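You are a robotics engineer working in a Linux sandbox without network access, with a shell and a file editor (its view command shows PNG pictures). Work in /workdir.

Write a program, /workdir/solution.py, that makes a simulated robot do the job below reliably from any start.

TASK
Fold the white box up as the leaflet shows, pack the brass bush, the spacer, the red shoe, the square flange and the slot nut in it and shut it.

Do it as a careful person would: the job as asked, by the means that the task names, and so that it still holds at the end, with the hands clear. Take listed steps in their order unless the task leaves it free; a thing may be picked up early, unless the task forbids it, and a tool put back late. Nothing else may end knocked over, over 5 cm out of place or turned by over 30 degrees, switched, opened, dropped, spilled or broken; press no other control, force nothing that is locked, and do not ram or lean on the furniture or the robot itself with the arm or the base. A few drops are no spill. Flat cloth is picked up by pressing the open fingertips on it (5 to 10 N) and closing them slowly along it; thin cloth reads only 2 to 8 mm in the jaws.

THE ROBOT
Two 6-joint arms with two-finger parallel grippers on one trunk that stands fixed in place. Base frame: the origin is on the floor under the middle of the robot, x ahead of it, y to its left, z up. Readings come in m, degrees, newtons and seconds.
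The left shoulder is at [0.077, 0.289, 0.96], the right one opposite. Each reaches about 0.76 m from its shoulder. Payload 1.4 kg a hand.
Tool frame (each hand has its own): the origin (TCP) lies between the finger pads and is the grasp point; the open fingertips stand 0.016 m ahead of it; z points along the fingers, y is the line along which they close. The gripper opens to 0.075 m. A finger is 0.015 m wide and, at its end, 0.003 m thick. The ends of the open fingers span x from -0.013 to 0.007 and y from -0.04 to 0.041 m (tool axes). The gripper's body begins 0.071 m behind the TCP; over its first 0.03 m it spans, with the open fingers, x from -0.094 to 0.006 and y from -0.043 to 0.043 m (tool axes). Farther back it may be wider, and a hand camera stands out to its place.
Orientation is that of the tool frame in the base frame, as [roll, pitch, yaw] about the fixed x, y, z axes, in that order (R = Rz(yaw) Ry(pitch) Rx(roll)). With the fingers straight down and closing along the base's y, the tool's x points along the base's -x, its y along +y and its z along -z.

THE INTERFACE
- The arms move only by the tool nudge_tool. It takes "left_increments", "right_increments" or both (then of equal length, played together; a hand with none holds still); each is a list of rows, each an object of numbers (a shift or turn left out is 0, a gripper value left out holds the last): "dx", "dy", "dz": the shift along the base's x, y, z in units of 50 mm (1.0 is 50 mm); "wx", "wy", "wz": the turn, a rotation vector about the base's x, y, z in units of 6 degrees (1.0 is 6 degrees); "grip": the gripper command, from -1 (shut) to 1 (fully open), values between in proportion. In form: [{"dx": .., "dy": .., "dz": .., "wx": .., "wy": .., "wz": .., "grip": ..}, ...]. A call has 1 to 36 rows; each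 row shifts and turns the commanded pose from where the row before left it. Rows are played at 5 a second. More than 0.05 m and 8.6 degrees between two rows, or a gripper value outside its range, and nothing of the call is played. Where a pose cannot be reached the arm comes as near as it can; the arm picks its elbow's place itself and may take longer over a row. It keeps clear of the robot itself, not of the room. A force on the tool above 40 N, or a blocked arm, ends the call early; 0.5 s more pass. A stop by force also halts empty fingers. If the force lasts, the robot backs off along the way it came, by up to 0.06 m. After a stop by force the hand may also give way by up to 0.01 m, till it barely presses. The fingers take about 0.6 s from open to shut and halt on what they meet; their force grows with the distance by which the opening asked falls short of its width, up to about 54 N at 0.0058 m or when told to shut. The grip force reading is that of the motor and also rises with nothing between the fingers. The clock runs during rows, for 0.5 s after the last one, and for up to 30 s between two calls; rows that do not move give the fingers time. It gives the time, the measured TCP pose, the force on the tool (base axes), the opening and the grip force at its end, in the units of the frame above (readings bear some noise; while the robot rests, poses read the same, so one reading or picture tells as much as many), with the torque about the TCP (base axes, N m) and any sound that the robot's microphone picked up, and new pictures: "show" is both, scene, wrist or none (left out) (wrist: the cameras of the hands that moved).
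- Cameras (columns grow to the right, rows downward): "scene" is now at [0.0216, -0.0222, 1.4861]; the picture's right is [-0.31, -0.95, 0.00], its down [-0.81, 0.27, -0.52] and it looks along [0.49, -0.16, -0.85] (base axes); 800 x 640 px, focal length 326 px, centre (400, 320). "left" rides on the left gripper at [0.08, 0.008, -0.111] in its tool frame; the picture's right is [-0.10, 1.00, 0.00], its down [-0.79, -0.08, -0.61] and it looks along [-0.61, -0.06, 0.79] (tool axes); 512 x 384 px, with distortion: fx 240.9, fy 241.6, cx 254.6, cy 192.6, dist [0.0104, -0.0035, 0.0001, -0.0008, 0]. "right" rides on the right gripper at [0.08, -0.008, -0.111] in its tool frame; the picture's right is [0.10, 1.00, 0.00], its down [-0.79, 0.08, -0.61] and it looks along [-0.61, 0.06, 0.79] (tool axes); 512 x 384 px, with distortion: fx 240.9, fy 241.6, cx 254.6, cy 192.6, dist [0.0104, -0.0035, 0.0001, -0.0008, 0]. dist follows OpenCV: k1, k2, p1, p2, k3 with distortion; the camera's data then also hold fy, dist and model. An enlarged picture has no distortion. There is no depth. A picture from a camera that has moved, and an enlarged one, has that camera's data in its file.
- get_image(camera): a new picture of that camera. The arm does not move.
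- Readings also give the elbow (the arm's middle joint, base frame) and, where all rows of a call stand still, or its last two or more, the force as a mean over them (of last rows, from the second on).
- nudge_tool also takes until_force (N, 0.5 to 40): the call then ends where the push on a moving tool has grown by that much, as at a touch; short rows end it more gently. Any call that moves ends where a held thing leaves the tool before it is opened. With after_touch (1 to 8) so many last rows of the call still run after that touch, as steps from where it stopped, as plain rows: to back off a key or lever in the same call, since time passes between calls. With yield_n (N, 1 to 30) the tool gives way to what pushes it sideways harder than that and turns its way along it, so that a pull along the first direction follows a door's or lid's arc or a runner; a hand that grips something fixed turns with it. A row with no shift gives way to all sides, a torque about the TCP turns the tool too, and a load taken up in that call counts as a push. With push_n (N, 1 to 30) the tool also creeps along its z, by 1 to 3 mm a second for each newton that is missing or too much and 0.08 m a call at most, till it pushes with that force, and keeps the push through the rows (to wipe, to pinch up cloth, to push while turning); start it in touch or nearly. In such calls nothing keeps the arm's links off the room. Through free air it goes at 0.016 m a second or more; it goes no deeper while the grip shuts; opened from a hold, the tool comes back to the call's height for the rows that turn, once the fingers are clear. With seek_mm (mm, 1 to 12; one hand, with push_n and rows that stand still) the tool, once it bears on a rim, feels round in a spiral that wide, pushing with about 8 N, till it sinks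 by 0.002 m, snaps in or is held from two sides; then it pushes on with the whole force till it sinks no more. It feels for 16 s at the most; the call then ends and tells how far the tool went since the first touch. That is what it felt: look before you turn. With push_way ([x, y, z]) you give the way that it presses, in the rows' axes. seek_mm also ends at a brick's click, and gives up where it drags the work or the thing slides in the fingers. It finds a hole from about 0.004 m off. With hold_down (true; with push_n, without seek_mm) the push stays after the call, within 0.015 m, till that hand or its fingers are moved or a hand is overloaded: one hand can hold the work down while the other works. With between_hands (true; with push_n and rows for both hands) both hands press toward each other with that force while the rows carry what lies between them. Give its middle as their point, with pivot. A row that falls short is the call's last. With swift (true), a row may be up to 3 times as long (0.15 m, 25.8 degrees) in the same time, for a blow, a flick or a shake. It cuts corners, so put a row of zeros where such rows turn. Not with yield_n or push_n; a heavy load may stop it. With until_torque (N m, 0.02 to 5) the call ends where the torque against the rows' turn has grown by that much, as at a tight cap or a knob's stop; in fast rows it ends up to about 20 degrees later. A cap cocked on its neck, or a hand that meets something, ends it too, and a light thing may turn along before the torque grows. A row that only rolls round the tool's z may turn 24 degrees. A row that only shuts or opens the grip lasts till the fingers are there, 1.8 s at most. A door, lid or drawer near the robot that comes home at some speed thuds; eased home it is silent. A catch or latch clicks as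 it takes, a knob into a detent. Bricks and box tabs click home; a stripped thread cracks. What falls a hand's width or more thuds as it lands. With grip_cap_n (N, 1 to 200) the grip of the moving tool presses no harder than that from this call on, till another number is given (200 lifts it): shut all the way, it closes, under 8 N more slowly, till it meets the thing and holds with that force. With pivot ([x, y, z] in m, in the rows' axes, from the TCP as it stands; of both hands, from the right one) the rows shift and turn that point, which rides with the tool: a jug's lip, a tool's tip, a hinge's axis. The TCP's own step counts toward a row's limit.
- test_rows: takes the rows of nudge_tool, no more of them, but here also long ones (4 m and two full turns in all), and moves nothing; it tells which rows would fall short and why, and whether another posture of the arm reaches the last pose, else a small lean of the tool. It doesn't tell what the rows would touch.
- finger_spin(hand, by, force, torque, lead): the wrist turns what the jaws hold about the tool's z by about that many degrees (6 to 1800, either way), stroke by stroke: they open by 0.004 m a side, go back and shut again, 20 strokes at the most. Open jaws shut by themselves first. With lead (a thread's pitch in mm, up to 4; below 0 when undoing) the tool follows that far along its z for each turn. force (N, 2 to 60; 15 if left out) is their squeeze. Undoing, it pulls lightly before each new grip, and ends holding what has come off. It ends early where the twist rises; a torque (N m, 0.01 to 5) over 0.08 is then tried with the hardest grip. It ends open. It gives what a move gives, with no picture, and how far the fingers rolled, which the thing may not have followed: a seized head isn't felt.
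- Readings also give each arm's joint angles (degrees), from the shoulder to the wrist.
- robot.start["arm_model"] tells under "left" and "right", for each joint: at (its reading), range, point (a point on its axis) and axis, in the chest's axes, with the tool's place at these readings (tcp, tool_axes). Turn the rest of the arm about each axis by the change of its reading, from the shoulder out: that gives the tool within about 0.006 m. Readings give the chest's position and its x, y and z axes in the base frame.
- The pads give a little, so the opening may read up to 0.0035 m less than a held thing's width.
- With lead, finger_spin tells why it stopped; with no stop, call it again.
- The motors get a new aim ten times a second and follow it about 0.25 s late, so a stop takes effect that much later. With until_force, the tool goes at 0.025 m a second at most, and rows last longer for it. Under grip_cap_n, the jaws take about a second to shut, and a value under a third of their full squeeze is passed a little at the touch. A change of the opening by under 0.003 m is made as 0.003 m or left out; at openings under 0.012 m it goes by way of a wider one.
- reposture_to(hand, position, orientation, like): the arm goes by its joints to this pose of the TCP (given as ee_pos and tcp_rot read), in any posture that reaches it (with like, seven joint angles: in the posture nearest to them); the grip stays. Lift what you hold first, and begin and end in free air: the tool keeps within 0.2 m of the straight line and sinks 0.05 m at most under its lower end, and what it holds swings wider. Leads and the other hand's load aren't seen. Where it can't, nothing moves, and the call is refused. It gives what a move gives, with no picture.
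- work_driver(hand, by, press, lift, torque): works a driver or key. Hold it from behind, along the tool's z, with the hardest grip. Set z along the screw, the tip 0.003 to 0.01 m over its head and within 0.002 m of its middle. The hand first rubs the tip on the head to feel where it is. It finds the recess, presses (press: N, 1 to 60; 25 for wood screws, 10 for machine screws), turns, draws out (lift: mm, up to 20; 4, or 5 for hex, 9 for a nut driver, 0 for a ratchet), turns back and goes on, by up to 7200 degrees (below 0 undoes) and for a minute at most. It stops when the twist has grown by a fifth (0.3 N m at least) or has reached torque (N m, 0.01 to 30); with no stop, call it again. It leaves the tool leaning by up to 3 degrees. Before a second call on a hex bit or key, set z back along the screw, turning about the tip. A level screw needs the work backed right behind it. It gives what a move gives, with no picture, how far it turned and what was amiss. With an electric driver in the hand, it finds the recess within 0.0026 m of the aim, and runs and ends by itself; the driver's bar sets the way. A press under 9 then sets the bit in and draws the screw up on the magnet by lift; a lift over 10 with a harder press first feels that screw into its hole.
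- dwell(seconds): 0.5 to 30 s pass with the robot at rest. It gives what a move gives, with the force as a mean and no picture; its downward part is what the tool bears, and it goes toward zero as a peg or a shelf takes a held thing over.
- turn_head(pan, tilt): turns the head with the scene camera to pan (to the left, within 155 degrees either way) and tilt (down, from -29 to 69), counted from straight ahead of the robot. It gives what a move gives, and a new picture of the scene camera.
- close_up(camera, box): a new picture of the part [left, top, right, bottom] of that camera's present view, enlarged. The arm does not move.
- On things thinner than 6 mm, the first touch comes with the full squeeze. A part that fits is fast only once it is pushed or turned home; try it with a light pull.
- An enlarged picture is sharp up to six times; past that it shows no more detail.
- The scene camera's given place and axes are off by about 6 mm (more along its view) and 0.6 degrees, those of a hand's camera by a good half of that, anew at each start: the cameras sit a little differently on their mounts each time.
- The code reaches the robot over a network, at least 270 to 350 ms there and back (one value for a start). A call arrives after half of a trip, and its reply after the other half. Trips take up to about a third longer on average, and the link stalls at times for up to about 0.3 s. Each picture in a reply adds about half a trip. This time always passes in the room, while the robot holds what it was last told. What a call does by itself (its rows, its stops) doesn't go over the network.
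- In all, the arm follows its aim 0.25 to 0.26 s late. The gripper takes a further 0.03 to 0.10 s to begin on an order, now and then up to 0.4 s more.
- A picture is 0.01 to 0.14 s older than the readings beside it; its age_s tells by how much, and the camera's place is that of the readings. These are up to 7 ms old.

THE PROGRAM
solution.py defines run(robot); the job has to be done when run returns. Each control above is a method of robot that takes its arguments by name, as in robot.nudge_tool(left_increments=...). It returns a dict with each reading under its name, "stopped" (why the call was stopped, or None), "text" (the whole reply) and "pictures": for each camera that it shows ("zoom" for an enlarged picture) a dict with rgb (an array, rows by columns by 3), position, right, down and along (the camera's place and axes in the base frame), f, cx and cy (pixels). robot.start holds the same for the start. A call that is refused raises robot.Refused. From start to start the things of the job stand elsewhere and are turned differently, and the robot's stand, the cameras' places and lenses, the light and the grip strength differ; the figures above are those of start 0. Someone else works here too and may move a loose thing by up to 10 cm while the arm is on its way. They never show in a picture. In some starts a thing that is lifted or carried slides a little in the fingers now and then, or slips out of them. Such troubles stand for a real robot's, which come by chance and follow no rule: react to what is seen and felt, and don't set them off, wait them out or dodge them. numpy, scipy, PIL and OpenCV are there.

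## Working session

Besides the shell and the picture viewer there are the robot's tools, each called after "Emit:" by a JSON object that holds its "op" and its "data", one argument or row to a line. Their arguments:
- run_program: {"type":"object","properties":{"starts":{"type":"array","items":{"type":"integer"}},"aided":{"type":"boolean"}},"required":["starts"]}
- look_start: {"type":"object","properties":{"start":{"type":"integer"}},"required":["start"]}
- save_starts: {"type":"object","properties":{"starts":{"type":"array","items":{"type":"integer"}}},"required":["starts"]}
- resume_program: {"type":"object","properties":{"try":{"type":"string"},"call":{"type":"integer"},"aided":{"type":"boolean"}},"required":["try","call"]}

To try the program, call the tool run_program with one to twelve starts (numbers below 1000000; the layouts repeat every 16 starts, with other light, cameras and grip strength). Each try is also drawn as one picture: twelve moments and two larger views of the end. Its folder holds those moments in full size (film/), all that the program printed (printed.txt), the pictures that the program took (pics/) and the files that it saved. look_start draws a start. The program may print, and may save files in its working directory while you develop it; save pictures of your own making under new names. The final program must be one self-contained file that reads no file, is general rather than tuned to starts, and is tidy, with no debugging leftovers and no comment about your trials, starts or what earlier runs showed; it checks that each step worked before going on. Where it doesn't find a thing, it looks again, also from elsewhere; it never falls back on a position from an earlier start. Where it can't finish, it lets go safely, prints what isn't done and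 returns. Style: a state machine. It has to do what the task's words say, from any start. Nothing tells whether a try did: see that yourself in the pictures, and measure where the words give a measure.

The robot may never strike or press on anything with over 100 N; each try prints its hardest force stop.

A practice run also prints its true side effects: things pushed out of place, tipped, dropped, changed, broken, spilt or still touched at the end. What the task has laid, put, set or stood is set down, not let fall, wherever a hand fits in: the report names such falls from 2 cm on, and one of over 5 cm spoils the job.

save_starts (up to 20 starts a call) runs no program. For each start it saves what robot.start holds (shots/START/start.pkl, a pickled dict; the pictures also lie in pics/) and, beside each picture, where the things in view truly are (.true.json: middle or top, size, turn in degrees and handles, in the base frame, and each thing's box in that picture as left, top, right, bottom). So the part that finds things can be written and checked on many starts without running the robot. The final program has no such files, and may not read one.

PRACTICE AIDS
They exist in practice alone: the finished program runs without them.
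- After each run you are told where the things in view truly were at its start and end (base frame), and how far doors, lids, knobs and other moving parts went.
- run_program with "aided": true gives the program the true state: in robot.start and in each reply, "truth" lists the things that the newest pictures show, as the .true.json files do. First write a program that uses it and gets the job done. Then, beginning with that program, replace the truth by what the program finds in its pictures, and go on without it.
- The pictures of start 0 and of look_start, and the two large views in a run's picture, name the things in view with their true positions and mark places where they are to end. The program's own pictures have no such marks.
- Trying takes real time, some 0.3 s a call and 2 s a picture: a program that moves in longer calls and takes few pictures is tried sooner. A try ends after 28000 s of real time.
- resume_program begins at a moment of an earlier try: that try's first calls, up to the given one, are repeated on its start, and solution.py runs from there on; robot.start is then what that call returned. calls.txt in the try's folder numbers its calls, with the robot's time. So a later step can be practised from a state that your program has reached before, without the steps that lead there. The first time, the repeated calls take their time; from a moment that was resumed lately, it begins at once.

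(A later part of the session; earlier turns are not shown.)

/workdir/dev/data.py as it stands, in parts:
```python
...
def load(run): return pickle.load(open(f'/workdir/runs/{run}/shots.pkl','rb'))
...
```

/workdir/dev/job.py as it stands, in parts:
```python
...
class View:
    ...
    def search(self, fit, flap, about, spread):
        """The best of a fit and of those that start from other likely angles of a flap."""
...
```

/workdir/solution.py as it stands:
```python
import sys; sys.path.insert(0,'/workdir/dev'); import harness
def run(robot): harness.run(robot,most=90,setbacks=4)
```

```bash
cd /workdir; cat > dev/brief.sh <<'E'
#!/bin/sh
# states, setbacks, vision mismatches and changes
d=$(ls -d /workdir/runs/${1:-}* | tail -1)
grep -v "touch:\|transfer:\|== inspect\| anchor \|calibrate" $d/log.txt | sed 's/box\[[ 0-9-]*\] -\?[0-9]* //; s/KEYS.*//; s/  */ /g; s/\[ /[/g' | grep -v "^[0-9]* [a-z_]*:[0-9]* .* ft[0-9]* *$" | grep -v "^[0-9]* \(by\|locate\) .*\[\(0.9[0-9]*\|0.8[5-9]\|1.0\)\] *| *$" | sed 's/\[[-0-9]* [-0-9]* [-0-9]*\] g/g/' | cut -c1-130
E
dev/brief.sh 116_start7
```

```text
== survey 0 0.0
9 hand r [-1.3 -1.8 2.8] [5.8 -1.2 -8.5] 0.99
11 hand r [-0.6 -0.2 -0.5] [-2.7 -0.2 1.7] 0.99
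14 hand l [1.2 1.5 -2.4] [7.2 -7.1 -9.4] 0.98
16 hand l [0.9 -0. -0.3] [3.7 -2.1 1.9] 0.98
20 parts [0.11, 0.69, 0.0, 0.42, 0.43, 1.0, 0.67, 0.89, 1.0, 0.99] 
== make_room 20 45.3
route spacer ('left', 21, 0, -70, 0) 0.2
22 spacer [0.69] [-2.7 0.5 -0.8] 0
24 spacer [0.68] [-4.1 0.5 -1.4] 0
35 parts [0.1, 0.04, 0.0, 0.42, 0.09, 1.0, 0.78, 0.92, 1.0, 1.0] 
== place_blank 35 80.0
47 parts [0.17, 0.67, 0.39, 0.31, 0.64, 0.99, 0.8, 0.91, 1.0, 1.0] 
== place_blank 47 106.8
61 parts [0.13, 0.56, 0.31, 0.33, 0.5, 0.99, 0.8, 0.92, 1.0, 1.0] 
== place_blank 61 143.1
71 parts [0.2, 0.75, 0.52, 0.31, 0.96, 1.0, 0.79, 0.91, 1.0] 
== measure 71 165.6
73 hand r [0.5 -0.1 -0.1] [-5. 1.8 -0.7] 0.98
75 hand r [0.5 -0.3 -0.2] [1.3 -0.7 -1.1] 0.97
77 hand r [-0.2 0.1 0.1] [-1. 0.6 -0.2] 0.97
79 hand r [-0. -0.2 0.1] [-1. -0.2 -1.8] 0.97
81 hand r [0.2 -0.2 0.1] [0.3 -0.3 -2.7] 0.98
84 hand l [0.2 0. 0.1] [6. 3. 1.1] 0.98
86 hand l [0.1 0.2 0.3] [0. 1.5 1.5] 0.98
88 hand l [0.1 0.3 -0. ] [-1.3 -0.9 1.8] 0.98
90 hand l [-0.1 0.1 -0.3] [-1.8 -0.7 0.6] 0.98
92 hand l [0.1 0.1 -0.2] [0.5 -1.1 -0. ] 0.98
94 hand l [-0.1 0. 0.2] [1.2 0.7 0.2] 0.99
96 hand l [-0.2 0.3 -0.2] [0.2 0.5 -1. ] 0.98
100 parts [0.22, 0.76, 0.53, 0.3, 0.96, 1.0, 0.79, 0.92, 1.0] 
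== fold_sides 100 231.7
106 curl:1149 r [81 -48 5] g58.4/7 F [-10 0 -14] ft19 far=40 
107 curl:1155 r [65 -49 60] g74.8 F [0 0 0] ft1 far=15 
109 by r [402.7 -108.8] 5.1 [0.99] | far~10/15
113 curl:1149 r [80 -48 9] g50.8/8 F [-11 0 -16] ft17 far=74 
114 curl:1155 r [68 -50 61] g74.8 F [1 0 -2] ft5 far=37 
119 curl:1137 r [126 -51 -1] g62.8/7 F [-2 1 -19] ft22 far=41 
120 curl:1149 r [70 -50 10] g12.0/7 F [-10 1 -19] ft20 far=141 fB=-10 fF=-10 
121 curl:1155 r [60 -51 61] g75.0 F [0 0 -1] ft4 far=77 fB=0 fF=0 
129 curl:1149 r [-77 -51 6] g54.8/6 F [5 0 -17] ft18 near=39 
130 curl:1155 r [-68 -49 58] g75.0 F [0 0 1] ft2 near=14 
137 curl:1149 r [-77 -50 9] g48.4/5 F [6 0 -17] ft17 near=64 
138 curl:1155 r [-66 -50 58] g74.8 F [1 0 2] ft3 near=31 
145 curl:1149 r [-71 -51 10] g12.4/7 F [6 0 -19] ft20 near=136 nB=-1 nF=-1 far=77 
146 curl:1155 r [-60 -50 58] g74.8 F [0 0 2] ft4 near=69 
156 sweep:1177 r [60 -51 23] g75.0 F [-5 1 -8] ft11 fB=-11 far=140 fF=-11 
157 sweep:1179 r [56 -51 17] g75.0 F [-10 0 -20] ft25 fB=-39 far=150 fF=-39 
158 sweep:1180 r [106 -50 36] g74.8 F [0 1 -2] ft5 far=86 fB=-34 fF=-34 
165 sweep:1177 r [-47 -50 27] g74.8 F [7 5 -23] ft19 nF=-27 nB=-27 near=147 
166 sweep:1179 r [-42 -50 16] g75.0 F [10 1 -25] ft22 nB=-79 nF=-79 near=161 
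167 sweep:1180 r [-104 -51 35] g74.8 F [1 1 -3] ft3 nB=-39 near=88 nF=-39 
176 parts [0.2, 0.75, 0.54, 0.31, 0.97, 1.0, 0.78, 0.92, 1.0] 
== place_blank 176 424.1
186 parts [0.12, 0.75, 0.41, 0.3, 0.69, 1.0, 0.79, 0.92, 1.0, 0.99] 
== fold_front_ears 186 446.6
191 by l [387.1 -111.3] 4.0 [0.83] | 
192 fold_ear:1230 l [69 146 16] g49.6/0 F [-1 1 2] ft3 fF=45 
193 fold_ear:1232 l [127 57 12] g69.8/0 F [1 -2 -3] ft4 fF=134 far=81 
194 fold_ear:1233 l [88 49 13] g24.4/0 F [1 -1 0] ft4 fF=149 far=82 
195 fold_ear:1234 l [122 97 8] g70.4/0 F [0 0 2] ft3 fF=80 far=81 
197 fold_ear:1236 l [111 46 38] g70.4/0 F [0 -1 -1] ft6 far=87 
201 fold_ear:1230 l [-70 147 17] g50.4/0 F [1 -3 -4] ft3 nF=45 
202 fold_ear:1232 l [-128 57 11] g70.4/0 F [2 -7 -10] ft4 nF=133 near=83 
203 fold_ear:1233 l [-90 48 18] g23.8/0 F [2 -7 -10] ft3 nF=151 
204 fold_ear:1234 l [-124 97 10] g70.0/0 F [1 -2 -3] ft2 nF=82 
206 fold_ear:1236 l [-111 47 36] g70.0/0 F [1 -3 -4] ft3 near=88 
213 parts [0.18, 0.76, 0.42, 0.32, 0.69, 0.99, 0.78, 0.92, 1.0, 1.0] 
== crease_inner 213 517.9
223 curl:1149 l [-4 130 4] g54.4/4 F [0 -7 -12] ft17 inner=15 top=23 fF=82 
224 curl:1155 l [1 116 63] g74.8 F [0 0 -1] ft4 inner=-2 top=5 fF=80 
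231 curl:1149 l [-5 133 6] g52.2/0 F [0 -9 -12] ft19 inner=13 top=29 fF=86 far=92 
232 curl:1155 l [1 115 63] g75.0 F [0 0 0] ft5 inner=-1 top=10 fF=80 
236 sweep:1177 l [2 86 37] g75.0 F [-1 -2 -2] ft4 inner=10 fF=89 front=12 nF=89 top=126 far=88 APART 20
237 sweep:1179 l [2 85 36] g75.0 F [0 -3 -5] ft5 fF=90 nF=90 top=128 APART 19
238 sweep:1180 l [0 78 61] g75.0 F [0 0 0] ft5 inner=1 top=69 front=11 fF=80 nF=81 
245 parts [0.16, 0.76, 0.41, 0.43, 0.69, 0.99, 0.78, 0.92, 1.0, 0.99] 
== roll_front 245 601.2
247 by r [386. -113.] 4.2 [0.96] far=87 | 
251 roll_front:1499 l [-2 86 32] g75.0 F [0 -6 1] ft5 tilt1 top=67 back=1 front=84 fF=92 nF=89 near=84 
252 roll_front:1504 l [-1 81 37] g43.2/1 F [0 -4 0] ft5 top=65 back=0 front=91 fF=98 nF=97 near=85 
253 roll_front:1505 l [-3 54 16] g28.4/3 F [1 -4 -9] ft10 inner=48 top=99 fF=92 nF=92 far=91 
256 roll_front:1507 l [-1 57 14] g25.0/2 F [0 -1 -4] ft7 inner=55 fF=90 nF=90 near=91 STOP:row 2 (left hand): the held thing left 
259 roll_front:1510 l [-1 73 14] g8.8/27 F [0 0 -2] ft5 inner=110 top=70 STOP:row 3 (left hand): the held thing left the tool; the
260 roll_front:1511 l [1 74 14] g8.8/28 F [0 -1 -12] ft17 inner=108 front=90 top=72 
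261 roll_front:1510 l [2 73 11] g8.4/56 F [0 0 2] ft4 inner=109 top=71 near=90 
262 roll_front:1511 l [3 73 6] g9.4/4 F [-1 0 -3] ft6 inner=98 top=83 click, click 
263 roll_front:1518 l [1 65 19] g24.4/0 F [-1 1 5] ft2 inner=96 
272 parts [0.13, 0.71, 0.39, 0.36, 0.66, 1.0, 0.78, 0.91, 1.0, 1.0] 
== fold_back_ears 272 664.5
274 by l [386.9 -114.2] 4.0 [0.9] far=89 | 
275 clamp:1078 l [0 72 5] g9.4/14 F [0 0 0] ft3 inner=97 
276 clamp:1081 l [0 71 0] g9.2/9 F [-1 2 -9] ft11 inner=96 top=84 
278 by r [386.6 -114.3] 3.8 [0.79] | 
279 fold_ear:1230 r [66 -143 19] g49.6/0 F [0 -1 1] ft3 fB=48 
280 fold_ear:1232 r [125 -56 9] g69.6/0 F [0 0 3] ft4 fB=138 
281 fold_ear:1233 r [87 -46 12] g20.8/1 F [0 -2 5] ft4 fB=158 
282 fold_ear:1234 r [121 -93 11] g70.0/0 F [0 -1 1] ft1 fB=86 
284 fold_ear:1236 r [108 -45 36] g70.0/0 F [0 -1 2] ft4 fB=85 
288 fold_ear:1230 r [-67 -146 16] g49.8/0 F [-1 -1 5] ft2 nB=57 
289 fold_ear:1232 r [-129 -54 8] g70.0/0 F [-2 -3 11] ft2 nB=148 
290 fold_ear:1233 r [-89 -44 16] g20.4/1 F [-1 -2 5] ft2 nB=162 
291 fold_ear:1234 r [-120 -93 9] g70.0/0 F [-2 -3 11] ft1 nB=89 
293 fold_ear:1236 r [-112 -44 34] g70.0/0 F [-1 -4 10] ft3 nB=86 
295 unclamp:1085 l [1 63 4] g24.2/0 F [0 1 2] ft1 inner=95 
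301 parts [0.13, 0.72, 0.41, 0.38, 0.68, 1.0, 0.78, 0.92, 1.0, 1.0] 
== fold_lid_flaps 301 740.6
308 curl:1149 r [61 -220 4] g54.0/0 F [-6 3 -12] ft14 fW=4 
315 curl:1149 r [61 -221 4] g50.0/0 F [-8 3 -11] ft14 fW=17 
323 curl:1149 r [62 -222 8] g47.6/6 F [-7 2 -21] ft18 fW=88 
324 curl:1155 r [52 -219 50] g74.8 F [0 0 0] ft3 fW=44 
329 curl:1137 r [108 -220 -1] g62.4/4 F [1 1 -19] ft22 fW=53 
330 curl:1149 r g8.0/0 F [-5 1 -19] ft13 fW=168 
331 curl:1155 r [41 -219 51] g75.0 F [0 -1 -1] ft3 fW=87 
337 curl:1137 r [35 -221 2] g57.2/0 F [0 1 -15] ft18 fW=92 
338 curl:1149 r [38 -222 4] g14.0/0 F [-4 2 -14] ft18 fW=167 
339 curl:1152 r [49 -221 6] g14.2/0 F [0 0 -14] ft17 fW=172 
340 curl:1153 r [36 -221 5] g14.2/0 F [2 0 -13] ft8 fW=168 
341 curl:1155 r [33 -222 50] g74.8 F [0 0 1] ft1 fW=100 
347 parts [0.13, 0.75, 0.42, 0.37, 0.7, 1.0, 0.79, 0.91, 1.0, 1.0] 
== fold_lid_flaps 347 857.8
354 curl:1149 r [-64 -219 5] g51.6/0 F [2 0 -16] ft16 nW=9 
362 curl:1149 r [-70 -219 8] g45.2/5 F [5 1 -14] ft13 nW=68 
363 curl:1155 r [-55 -221 49] g74.8 F [0 0 0] ft2 nW=34 
369 curl:1137 r [-116 -221 -2] g61.2/6 F [-1 1 -12] ft16 nW=38 
370 curl:1149 r [-60 -219 9] g14.4/0 F [4 0 -18] ft14 nW=147 
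371 curl:1155 r [-50 -220 51] g74.8 F [0 0 0] ft3 nW=78 
377 curl:1137 r [-32 -221 2] g64.2/0 F [0 1 -15] ft14 nW=81 
378 curl:1149 r [-37 -219 6] g16.8/0 F [1 0 -18] ft17 nW=164 
379 curl:1152 r [-32 -220 6] g17.2/0 F [0 0 -14] ft13 nW=172 
380 curl:1153 r [-34 -220 4] g17.0/0 F [0 0 -10] ft10 nW=164 
381 curl:1155 r [-32 -220 49] g75.0 F [0 0 1] ft3 nW=98 
387 parts [0.13, 0.77, 0.44, 0.36, 0.89, 1.0, 0.79, 0.92, 1.0] 
== fold_lid_flaps 387 950.4
394 curl:1149 r [0 -260 4] g50.8/0 F [0 2 -14] ft14 tuck=3 
409 curl:1149 r [0 -262 5] g50.6/5 F [0 4 -15] ft14 tuck=60 nB=85 fB=84 
410 curl:1155 r [-1 -255 47] g74.6 F [0 1 2] ft1 tuck=30 
416 curl:1137 r [0 -318 -1] g68.0/6 F [0 -2 -15] ft15 tuck=31 
417 curl:1149 r [0 -256 3] g42.4/0 F [0 3 -15] ft14 tuck=95 
418 curl:1155 r [-2 -250 48] g75.0 F [0 1 3] ft3 tuck=48 
424 curl:1137 r [0 -310 -1] g65.0/4 F [0 -2 -15] ft15 tuck=52 
425 curl:1149 r [0 -248 4] g32.8/0 F [0 3 -16] ft16 tuck=125 
426 curl:1155 r [0 -244 48] g74.6 F [0 1 2] ft3 tuck=65 
432 parts [0.11, 0.77, 0.5, 0.35, 0.98, 1.0, 0.78, 0.92, 1.0] 
== pack 432 1055.6
route brass bush ('left', 21, 0, -11, 5) 0.1
434 brass bush [0.99] [-0.7 -0.6 -0.4] 0
436 brass bush [0.99] [-0.7 -1. -0.4] 0
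== pack 447 1088.7
route spacer ('left', 21, 0, -25, -7) 0.3
449 spacer [0.76] [-0. -0. 0.] 0
451 spacer [0.72] [-0.7 -0.2 -0.5] 0
== pack 462 1120.8
route red shoe ('left', 21, 0, -103, 5) 0.0
464 red shoe [1.0] [2.4 -0.9 0.2] 0
466 red shoe [0.97] [2.1 -0.2 -0.3] 0
== pack 477 1154.9
route square flange ('left', 21, 0, -97, 5) 0.0
479 square flange [0.71] [0.1 0.4 -0.3] 0
481 square flange [0.85] [0.1 0.6 -0.5] 0
== pack 491 1190.1
route slot nut ('left', 21, 0, 3, 5) 0.1
493 slot nut [0.97] [-0.7 -0.5 -0.5] 1
495 slot nut [0.94] [-1.1 -0.9 -1. ] 1
SETBACK what the jaws held has slipped out
== recover 499 1207.7
== pack 505 1216.3
route slot nut ('left', 21, 0, 19, 5) 0.1
507 slot nut [0.97] [-0.7 0.1 -0.4] 0
509 slot nut [0.96] [-0.5 -0.7 -0.6] 1
== shut 519 1247.5
521 by l [389.4 -107.3] 5.1 [0.81] | 
522 clamp:1078 l [0 72 5] g9.0/16 F [0 0 1] ft2 top=85 
527 lift_lid:1589 r g2.8/8 F [0 0 0] ft4 fW=95 
528 lift_lid:1590 r g3.2/10 F [-1 3 3] ft4 tilt2 fW=94 lid=2 
529 lift_lid:1591 r [64 -198 90] g30.2/0 F [0 -1 -1] ft1 lid=8 
532 locate [387.3 -108.3] 3.6 [0.95] fB=85 nB=86 | top~188/180 fF~112/90 nF~96/90
535 shut:1568 r g0.0 F [0 3 1] ft7 lid=26 
536 unclamp:1085 l [0 68 3] g24.2/0 F [-1 1 5] ft3 inner=93 top=86 tuck=63 lid=25 
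537 unclamp:1086 l [-1 177 89] g24.2/0 F [0 0 3] ft4 tuck=56 lid=23 
538 shut:1572 r g0.0 F [0 0 -2] ft3 lid=46 back=90 
539 shut:1573 r [-1 -86 34] g74.4 F [0 -2 3] ft4 lid=57 fB=90 nB=90 
540 locate [386.8 -95.7] 3.7 [0.89] | top~76/86
== tuck_in 540 1313.0
542 tuck_in:1612 l g0.0 F [0 -3 1] ft6 tuck=126 lid=54 
543 tuck_in:1614 l g0.0 F [0 -1 7] ft4 tuck=115 lid=77 
544 tuck_in:1616 l g0.0 F [-1 3 6] ft4 tuck=92 back=87 lid=85 
545 tuck_in:1617 r [-1 -87 32] g74.8 F [0 -2 0] ft4 tuck=87 lid=92 
end {}
```

View /workdir/runs/116_start7/film.png

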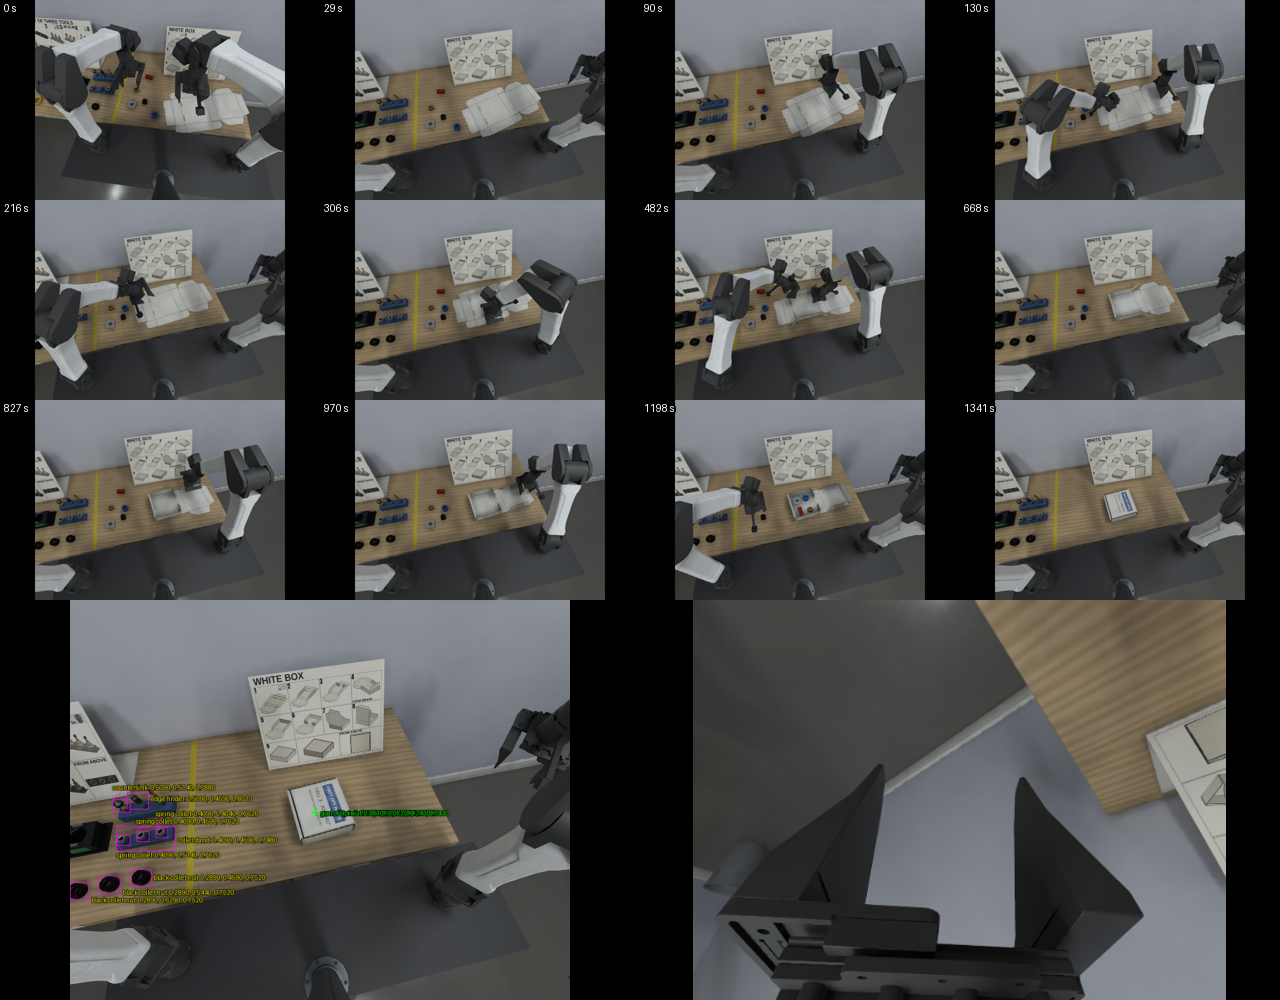

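```bash
cd /workdir; for r in 116_start1 116_start7; do ls -l --time-style=full-iso runs/$r | awk '{print $5,$7,$9}' | cut -c1-70; ls -l --time-style=full-iso runs/$r/pics | awk 'NR==2{print $7} END{print $7, NR}'; done; head -5 runs/116_start7/calls.txt | cut -c1-200; dev/brief.sh 116_start1 | grep -v " parts \| hand \|fold_ear:\|route\|roll_front:" | sed -n '/fold_sides/,/== pack/p' | cut -c1-110
```

```text
  
842668 08:02:42.732113115 calls.pkl
16455 00:00:00.000000000 calls.txt
4096 08:03:42.248110442 film
1067528 00:00:00.000000000 film.png
41479 08:02:42.312113134 log.txt
20480 08:02:42.272722140 pics
388 07:48:16.292152026 printed.txt
102314371 08:02:42.364113132 saves.pkl
210498018 08:02:42.724113115 shots.pkl
116 07:20:13.043068874 solution.py
00:00:00.000000000
00:00:00.000000000 387
  
652061 07:53:41.840137406 calls.pkl
12466 00:00:00.000000000 calls.txt
4096 07:54:46.032134523 film
1050596 00:00:00.000000000 film.png
32818 07:53:41.408137425 log.txt
12288 07:53:41.366497367 pics
48 07:49:06.028149792 printed.txt
72251127 07:53:41.452137423 saves.pkl
155418445 07:53:41.832137406 shots.pkl
116 07:20:12.446755708 solution.py
00:00:00.000000000
00:00:00.000000000 295
1 3.6 s nudge_tool
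2 9.0 s nudge_tool
3 10.6 s turn_head
4 11.1 s get_image
5 13.6 s close_up
== fold_sides 154 354.8
160 curl:1149 r [78 -49 4] g60.5/8 F [-9 0 -14] ft19 far=38 
161 curl:1155 r [69 -52 60] g74.9 F [-1 0 0] ft4 far=15 
168 curl:1149 r [73 -48 7] g54.7/8 F [-9 0 -19] ft18 far=70 
169 curl:1155 r [61 -51 61] g74.9 F [0 0 -1] ft3 far=34 
175 curl:1137 r [126 -50 -1] g64.6/9 F [-2 0 -18] ft22 far=37 
176 curl:1149 r [66 -49 6] g17.3/5 F [-11 0 -18] ft20 far=136 fB=-2 fF=-2 
177 curl:1155 r [57 -51 61] g74.9 F [0 0 -1] ft4 far=69 fB=-0 fF=-0 
200 curl:1149 r [-74 -53 5] g54.1/0 F [4 1 -17] ft15 far=68 
215 curl:1149 r [-74 -52 5] g53.1/0 F [5 1 -16] ft17 near=3 
223 curl:1149 r [-72 -51 6] g53.8/1 F [5 1 -16] ft18 near=43 
224 curl:1155 r [-68 -49 58] g74.9 F [0 0 1] ft4 near=17 
SETBACK the box has left its place
== recover 226 521.3
== place_blank 232 529.4
236 drag:1102 r g0.0 F [-8 1 -11] ft17 far=67 
== fold_sides 242 550.1
249 curl:1149 r [-70 -49 7] g43.8/4 F [3 0 -20] ft17 near=58 
250 curl:1155 r [-68 -47 59] g74.6 F [0 -1 -1] ft3 near=28 
257 curl:1149 r [-75 -51 7] g41.6/2 F [7 0 -15] ft15 near=87 
258 curl:1155 r [-64 -48 56] g74.9 F [0 0 2] ft2 near=42 
264 curl:1137 r [-123 -50 -2] g57.9/4 F [2 0 -13] ft14 near=45 
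265 curl:1149 r [-71 -51 10] g9.9/6 F [9 0 -15] ft17 near=136 nB=-2 nF=-2 
266 curl:1155 r [-57 -49 60] g74.6 F [0 -1 -3] ft2 near=74 nB=-1 nF=-1 
276 sweep:1177 r [58 -49 26] g74.9 F [-5 2 -13] ft12 fB=-10 far=140 fF=-10 
277 sweep:1179 r [52 -50 16] g74.9 F [-10 0 -19] ft17 fB=-62 far=157 fF=-62 
278 sweep:1180 r [104 -50 39] g74.6 F [0 0 -2] ft6 far=86 fB=-36 fF=-36 
287 sweep:1180 r [-102 -48 36] g74.6 F [0 0 -2] ft3 near=60 
292 sweep:1177 r [-45 -47 24] g74.6 F [6 3 -21] ft21 nF=-34 nB=-34 near=150 
293 sweep:1179 r [-42 -48 15] g74.9 F [8 -1 -19] ft22 nB=-79 nF=-79 near=161 
294 sweep:1180 r [-108 -52 35] g74.6 F [1 1 -2] ft3 nB=-39 near=89 nF=-39 
== fold_front_ears 303 695.4
308 by l [436.2 -138.4] -1.8 [0.82] | 
== crease_inner 330 768.2
340 curl:1149 l [-2 121 4] g59.8/8 F [0 -3 -20] ft21 inner=15 top=20 
341 curl:1155 l [-2 113 61] g74.9 F [0 0 1] ft2 inner=0 top=4 
347 curl:1149 l [-2 119 4] g60.5/8 F [0 -3 -21] ft18 inner=17 top=24 
348 curl:1155 l [-2 113 63] g74.9 F [0 0 -1] ft5 inner=1 top=6 
352 sweep:1177 l [3 12 38] g74.9 F [0 -3 -6] ft4 inner=14 fF=91 nF=91 front=16 top=121 far=88 near=89 APART 18
353 sweep:1179 l [3 86 36] g74.9 F [0 -4 -7] ft6 fF=92 nF=92 top=124 APART 18
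354 sweep:1180 l [2 77 65] g74.9 F [1 0 -5] ft6 inner=4 top=66 front=13 nF=82 fF=81 
== place_blank 361 847.6
== place_blank 372 869.7
374 by l [396.3 -135.8] -1.6 [0.84] | 
== roll_front 388 906.0
390 by r [405. -136.4] 2.7 [0.83] | 
391 hold:1066 r g0.0 F [-1 -2 -17] ft19 front=12 
== fold_back_ears 411 960.9
414 clamp:1078 l [-3 76 9] g9.3/14 F [1 -1 -2] ft4 top=84 
417 by r [405.1 -135.2] 2.7 [0.81] | 
434 unclamp:1085 l [-4 65 7] g24.3/0 F [0 0 3] ft3 inner=95 
== fold_lid_flaps 440 1037.3
446 curl:1137 r [123 -221 -1] g68.5/8 F [2 1 -19] ft23 fW=1 
SETBACK a move was stopped (stopped in row 6 (right hand): the force on the tool passed its limit at 40 N (the
== recover 452 1070.6
== fold_lid_flaps 459 1080.4
SETBACK a move was stopped (stopped in row 6 (right hand): the force on the tool passed its limit at 40 N (the
== recover 463 1093.5
== fold_lid_flaps 470 1103.3
472 by r [405.1 -134. ] 2.6 [0.94] | fW~7/0
476 curl:1137 r [127 -222 -1] g66.2/8 F [1 0 -23] ft23 fW=0 
485 curl:1149 r [60 -221 4] g48.0/0 F [-8 3 -12] ft14 fW=5 
493 curl:1149 r [64 -221 4] g46.1/0 F [-16 6 -3] ft17 fW=13 
501 curl:1149 r [68 -222 10] g42.9/6 F [-18 6 -4] ft15 fW=82 
502 curl:1155 r [54 -220 52] g74.9 F [0 -1 -2] ft4 fW=41 
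509 curl:1137 r [117 -222 -4] g71.4/0 F [0 0 1] ft6 STOP:row 4 (right hand): the force on the tool passed its 
SETBACK a move was stopped (stopped in row 4 (right hand): the force on the tool passed its limit at 40 N (the
== recover 509 1204.9
== fold_lid_flaps 516 1215.3
523 curl:1149 r [53 -219 4] g15.0/0 F [-12 4 -5] ft11 fW=152 
524 curl:1155 r [46 -219 48] g74.9 F [-2 1 4] ft3 fW=81 
531 curl:1137 r [37 -222 2] g58.2/0 F [0 1 -13] ft15 fW=88 
532 curl:1149 r [41 -221 4] g14.7/0 F [-5 2 -9] ft9 fW=165 
533 curl:1152 r [52 -220 5] g14.7/0 F [0 0 -12] ft14 fW=172 
534 curl:1153 r [41 -220 4] g12.2/1 F [-4 2 -2] ft5 fW=167 
535 curl:1155 r [37 -220 51] g74.9 F [0 0 0] ft4 fW=99 
== fold_lid_flaps 541 1277.0
548 curl:1149 r [-69 -220 4] g50.9/0 F [4 1 -9] ft14 nW=4 
556 curl:1149 r [-66 -220 5] g48.0/0 F [5 1 -10] ft12 nW=19 
567 curl:1149 r [-59 -219 3] g33.6/0 F [0 0 2] ft1 nW=35 STOP:row 8 (right hand): the held thing left the tool
575 curl:1137 r [-113 -222 -2] g59.5/4 F [-1 2 -10] ft11 nW=39 
576 curl:1149 r [-62 -220 7] g10.9/11 F [5 1 -13] ft12 nW=148 
577 curl:1155 r [-49 -221 50] g74.9 F [0 0 -1] ft3 nW=76 
583 curl:1137 r [-32 -220 2] g64.6/0 F [-1 1 -13] ft13 nW=80 
584 curl:1149 r [-38 -219 5] g16.6/0 F [1 0 -15] ft13 nW=164 
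585 curl:1152 r [-33 -220 6] g16.6/0 F [0 0 -12] ft9 nW=172 
586 curl:1153 r [-36 -219 4] g16.6/0 F [1 0 -7] ft8 nW=164 
587 curl:1155 r [-32 -218 48] g74.6 F [0 0 1] ft4 nW=98 
== fold_lid_flaps 593 1387.0
599 curl:1149 r [1 -261 3] g53.4/2 F [-1 4 -11] ft13 tuck=52 fB=83 
600 curl:1155 r [0 -254 48] g74.6 F [0 0 1] ft2 tuck=25 
607 curl:1149 r [0 -257 3] g38.4/0 F [-1 5 -12] ft14 tuck=103 
608 curl:1155 r [-1 -250 46] g74.6 F [0 1 4] ft2 tuck=53 
== pack 614 1438.8
```

```bash
cd /workdir; for r in runs/115_* runs/094_*; do echo $r $(stat -c %y $r/solution.py | cut -c12-19) $(stat -c %y $r/log.txt | cut -c12-19) $(stat -c %y $r/film | cut -c12-19) $(wc -l < $r/calls.txt); done; nproc; free -g | head -2; python3 - <<'E'
import pickle,collections
c=pickle.load(open('/workdir/runs/116_start7/calls.pkl','rb'))
print(collections.Counter(k for k,a,t in c))
T=[l.split() for l in open('/workdir/runs/116_start7/calls.txt')]
print(sum(len(a.get('left_increments') or a.get('right_increments')) for k,a,t in c if k=='nudge_tool'))
E
ls -l --time-style=full-iso runs/116_start7/pics | sed -n '2,12p'; sed -n '440,447p;459,464p' runs/116_start1/calls.txt >/dev/null; grep -n "" runs/116_start1/log.txt | sed -n '/== fold_lid_flaps 440/,/^[0-9]*:510/p' | cut -d: -f2- | cut -c1-140
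```

```text
runs/115_start16 06:46:43 06:46:45 06:47:03 6
runs/115_start17 06:46:44 06:46:45 06:47:04 6
runs/115_start18 06:46:45 06:46:46 06:47:07 6
runs/115_start19 06:47:16 06:47:17 06:47:35 6
runs/115_start20 06:47:15 06:47:16 06:47:35 6
runs/115_start21 06:47:17 06:47:18 06:47:41 6
runs/115_start22 06:47:17 06:47:18 06:47:40 6
runs/115_start23 06:46:44 06:46:45 06:47:08 6
runs/094_start1 03:55:35 04:07:22 04:07:59 221
runs/094_start6 03:55:37 04:00:10 04:00:38 103
runs/094_start8 03:55:35 04:07:02 04:07:41 213
2
               total        used        free      shared  buff/cache   available
Mem:               3           0           3           0           0           3
Counter({'nudge_tool': 403, 'get_image': 77, 'close_up': 66, 'reposture_to': 4, 'turn_head': 1})
3785
-rw-r--r-- 1 agent agent    278 1970-01-01 00:00:00.000000000 +0000 000_left.json
-rw-r--r-- 1 agent agent 247902 1970-01-01 00:00:00.000000000 +0000 000_left.png
-rw-r--r-- 1 agent agent    275 1970-01-01 00:00:00.000000000 +0000 000_right.json
-rw-r--r-- 1 agent agent 248215 1970-01-01 00:00:00.000000000 +0000 000_right.png
-rw-r--r-- 1 agent agent    197 1970-01-01 00:00:00.000000000 +0000 000_scene.json
-rw-r--r-- 1 agent agent 740800 1970-01-01 00:00:00.000000000 +0000 000_scene.png
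-rw-r--r-- 1 agent agent    199 1970-01-01 00:00:00.000000000 +0000 004_scene.json
-rw-r--r-- 1 agent agent 729844 1970-01-01 00:00:00.000000000 +0000 004_scene.png
-rw-r--r-- 1 agent agent    199 1970-01-01 00:00:00.000000000 +0000 005_scene.json
-rw-r--r-- 1 agent agent 729549 1970-01-01 00:00:00.000000000 +0000 005_scene.png
-rw-r--r-- 1 agent agent    200 1970-01-01 00:00:00.000000000 +0000 006_zoom.json
== fold_lid_flaps 440 1037.3
442 by r [ 404.2 -134.1] 2.7 [0.94] box[6 5 2] 0  | 
443 touch:1051 r [ 127 -221   -1] [  53 -221    3] g74.2 F [ 0 -1 -8] ft12 box[6 5 2] 0   
444 touch:1051 r [ 128 -221   -1] [  54 -220    4] g74.2 F [  0  -2 -12] ft16 box[6 5 2] 0   
445 curl:1129 r [ 126 -222   -1] [  52 -221    4] g74.2 F [  3   1 -17] ft21 box[6 5 2] 0   
446 curl:1137 r [ 123 -221   -1] [  55 -221    2] g68.5/8 F [  2   1 -19] ft23 box[8 5 2] 0 fW=1  
447 curl:1149 r [  59 -222    3] [ 104 -223   33] g53.8/0 F [ -7   3 -11] ft16 box[8 5 2] 0   
448 curl:1155 r [  49 -219   48] [ 121 -219   69] g74.9 F [-2  1  5] ft3 box[7 5 2] 0   
450 by r [ 404.6 -133.3] 2.7 [0.95] box[7 4 2] 0  | 
452 touch:1051 r [ 128 -219   -3] [  54 -219    3] g74.9 F [0 0 0] ft2 box[7 4 2] 0   STOP:row 6 (right hand): the force on the tool passed 
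SETBACK a move was stopped (stopped in row 6 (right hand): the force on the tool passed its limit at 40 N (the readings are from after the s
== recover 452 1070.6
453 let_go:1323 r [ 131 -218   -2] [  56 -219    3] g74.9 F [ 0  0 -2] ft4 box[7 4 2] 0   
== inspect 454 1073.7
456 anchor right [ 1.4 -0.1 -1.3 -0.   0.1  0.5] [ 1.2 -0.4 -1.2 -0.   0.1  0.3] 1.0
457 locate [ 404.7 -133.9] 2.6 [0.97] box[7 5 2] 0  | 
== fold_lid_flaps 459 1080.4
461 by r [ 405.  -133.7] 2.6 [0.93] box[6 4 2] 0  | 
463 touch:1051 r [ 127 -219   -2] [  53 -219    3] g74.9 F [0 0 0] ft4 box[6 4 2] 0   STOP:row 6 (right hand): the force on the tool passed 
SETBACK a move was stopped (stopped in row 6 (right hand): the force on the tool passed its limit at 40 N (the readings are from after the s
== recover 463 1093.5
464 let_go:1323 r [ 128 -218   -3] [  53 -218    2] g74.9 F [0 0 0] ft3 box[6 4 2] 0   
== inspect 465 1096.6
467 anchor right [ 1.4 -0.3 -2.1 -0.2  0.1  0.3] [ 1.1 -0.3 -1.1 -0.3 -0.1  0.3] 1.0
468 locate [ 404.6 -133.8] 2.6 [0.97] box[7 5 2] 0  | 
== fold_lid_flaps 470 1103.3
472 by r [ 405.1 -134. ] 2.6 [0.94] box[6 5 2] 0  | fW~7/0
473 touch:1051 r [ 129 -221   -2] [  54 -221    3] g74.9 F [ 0 -2 -9] ft10 box[6 5 2] 0   
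474 touch:1051 r [ 129 -222   -1] [  54 -221    4] g74.6 F [  0  -2 -13] ft13 box[6 5 2] 0   
475 curl:1129 r [ 128 -222   -2] [  54 -221    4] g74.2 F [  3   0 -20] ft22 box[6 5 2] 0   
476 curl:1137 r [ 127 -222   -1] [  61 -222    2] g66.2/8 F [  1   0 -23] ft23 box[9 5 2] 0 fW=0  
477 curl:1149 r [  63 -221    5] [  96 -221   34] g43.8/0 F [-13   4  -7] ft15 box[6 6 2] 0   
478 curl:1155 r [  55 -219   50] [ 125 -219   75] g74.6 F [-1  0  1] ft2 box[6 6 2] 0   
480 by r [ 404.2 -132.3] 2.8 [0.94] box[7 4 2] 0  | 
481 touch:1051 r [ 128 -220   -2] [  54 -220    3] g74.2 F [ 0 -2 -9] ft12 box[7 4 2] 0   
482 touch:1051 r [ 128 -220   -2] [  54 -220    3] g74.2 F [  0  -2 -12] ft16 box[7 4 2] 0   
483 curl:1129 r [ 127 -222   -2] [  53 -221    3] g73.9/0 F [  3   1 -16] ft24 box[7 4 2] 0   
484 curl:1137 r [ 124 -221   -1] [  57 -221    2] g67.2/11 F [  1   1 -21] ft23 box[8 4 2] 0   
485 curl:1149 r [  60 -221    4] [  98 -222   33] g48.0/0 F [ -8   3 -12] ft14 box[7 4 2] 0 fW=5  
486 curl:1155 r [  53 -222   51] [ 124 -222   74] g74.6 F [0 0 0] ft3 box[7 4 2] 0   
488 by r [ 404.4 -132.1] 2.9 [0.94] box[7 4 2] 0  | 
489 touch:1051 r [ 128 -219   -2] [  54 -219    3] g74.2 F [  0  -2 -10] ft14 box[7 4 2] 0   
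490 touch:1051 r [ 129 -219   -2] [  55 -220    3] g74.2 F [  0  -3 -14] ft17 box[7 4 2] 0   
491 curl:1129 r [ 128 -221   -2] [  54 -220    4] g73.9/0 F [  3   0 -20] ft22 box[7 4 2] 0   
492 curl:1137 r [ 126 -222   -1] [  59 -221    2] g66.6/7 F [  1   0 -22] ft23 box[9 4 2] 0   
493 curl:1149 r [  64 -221    4] [  98 -222   34] g46.1/0 F [-16   6  -3] ft17 box[9 4 2] 0 fW=13  
494 curl:1155 r [  52 -221   49] [ 123 -221   74] g74.9 F [-1  1  3] ft4 box[8 4 2] 0   
496 by r [ 406. -132.] 2.9 [0.93] box[6 4 2] 0  | 
497 touch:1051 r [ 127 -221   -2] [  53 -221    3] g74.6 F [ 0 -2 -9] ft11 box[6 4 2] 0   
498 touch:1051 r [ 127 -222   -2] [  52 -222    4] g74.6 F [  0  -2 -13] ft16 box[6 4 2] 0   
499 curl:1129 r [ 125 -223   -2] [  52 -223    4] g74.2 F [  3   0 -19] ft23 box[6 4 2] 0   
500 curl:1137 r [ 124 -223   -1] [  57 -222    2] g67.8/6 F [  1   1 -20] ft23 box[9 4 2] 0   
501 curl:1149 r [  68 -222   10] [  99 -222   39] g42.9/6 F [-18   6  -4] ft15 box[6 5 2] 0 fW=82  
502 curl:1155 r [  54 -220   52] [ 124 -221   79] g74.9 F [ 0 -1 -2] ft4 box[2 6 2] -1 fW=41  
504 by r [ 401.9 -130.4] 1.9 [0.93] box[6 4 2] 0  | 
505 touch:1051 r [ 121 -222   -3] [  47 -223    3] g74.6 F [  0  -2 -10] ft13 box[6 4 2] 0   
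506 touch:1051 r [ 121 -222   -2] [  47 -222    3] g74.6 F [  0  -2 -14] ft16 box[6 4 2] 0   
507 curl:1129 r [ 120 -222   -2] [  46 -221    3] g74.2 F [  2   0 -18] ft21 box[6 4 2] 0   
509 curl:1137 r [ 117 -222   -4] [  45 -221    0] g71.4/0 F [0 0 1] ft6 box[7 4 2] 0   STOP:row 4 (right hand): the force on the tool passed
SETBACK a move was stopped (stopped in row 4 (right hand): the force on the tool passed its limit at 40 N (the readings are from after the s
== recover 509 1204.9
510 let_go:1323 r [ 116 -222   -4] [  42 -222    1] g74.9 F [ 0  0 -2] ft8 box[7 4 2] 0   
```

```bash
cd /workdir; python3 - <<'E'
import pickle,re
c=pickle.load(open('/workdir/runs/116_start1/calls.pkl','rb'))
for n in(443,452,463,473,508,509):
    k,a,t=c[n-1]; print(n,[[round(r['dx']*50,1),round(r['dy']*50,1),round(r['dz']*50,1),round(r['wy']*6,1),round(r.get('grip',9),2)] for r in a['right_increments']],{x:a[x] for x in a if 'incre' not in x})
    print('   ',' | '.join(l[:150] for l in t.split('\n') if re.search('right_(ft|joint|torq)|stopped',l)))
E
grep -h "force on the tool" runs/*/log.txt | grep -v SETBACK | awk '{print $2,$3}' | sed 's/:[0-9]*//' | sort | uniq -c
```

```text
443 [[4.9, 0.3, -26.4, 2.0, 1.0], [4.9, 0.3, -26.4, 2.0, 1.0], [-0.0, 0.0, -11.6, -0.0, 1.0], [-0.0, 0.0, -6.0, -0.0, 1.0], [-0.1, 0.0, -14.5, -0.0, 1.0], [0.0, 0.0, 0.0, 0.0, 1.0]] {}
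    right_ft_force: [0.9, 1.3, 11.9] | right_torque: [0.15, -0.51, 0.07] | right_joint angles: [-0.1, 58.3, 0.0, 69.8, 57.4, 90.3, -92.1]
      4 curl r
      1 drag r
      1 fold_ear r
      5 play l
      2 play r
      2 roll_front l
      1 sweep r
      2 touch r
      1 unclamp lTraceback (most recent call last):
  File "<stdin>", line 4, in <module>
KeyError: 'right_increments'
```

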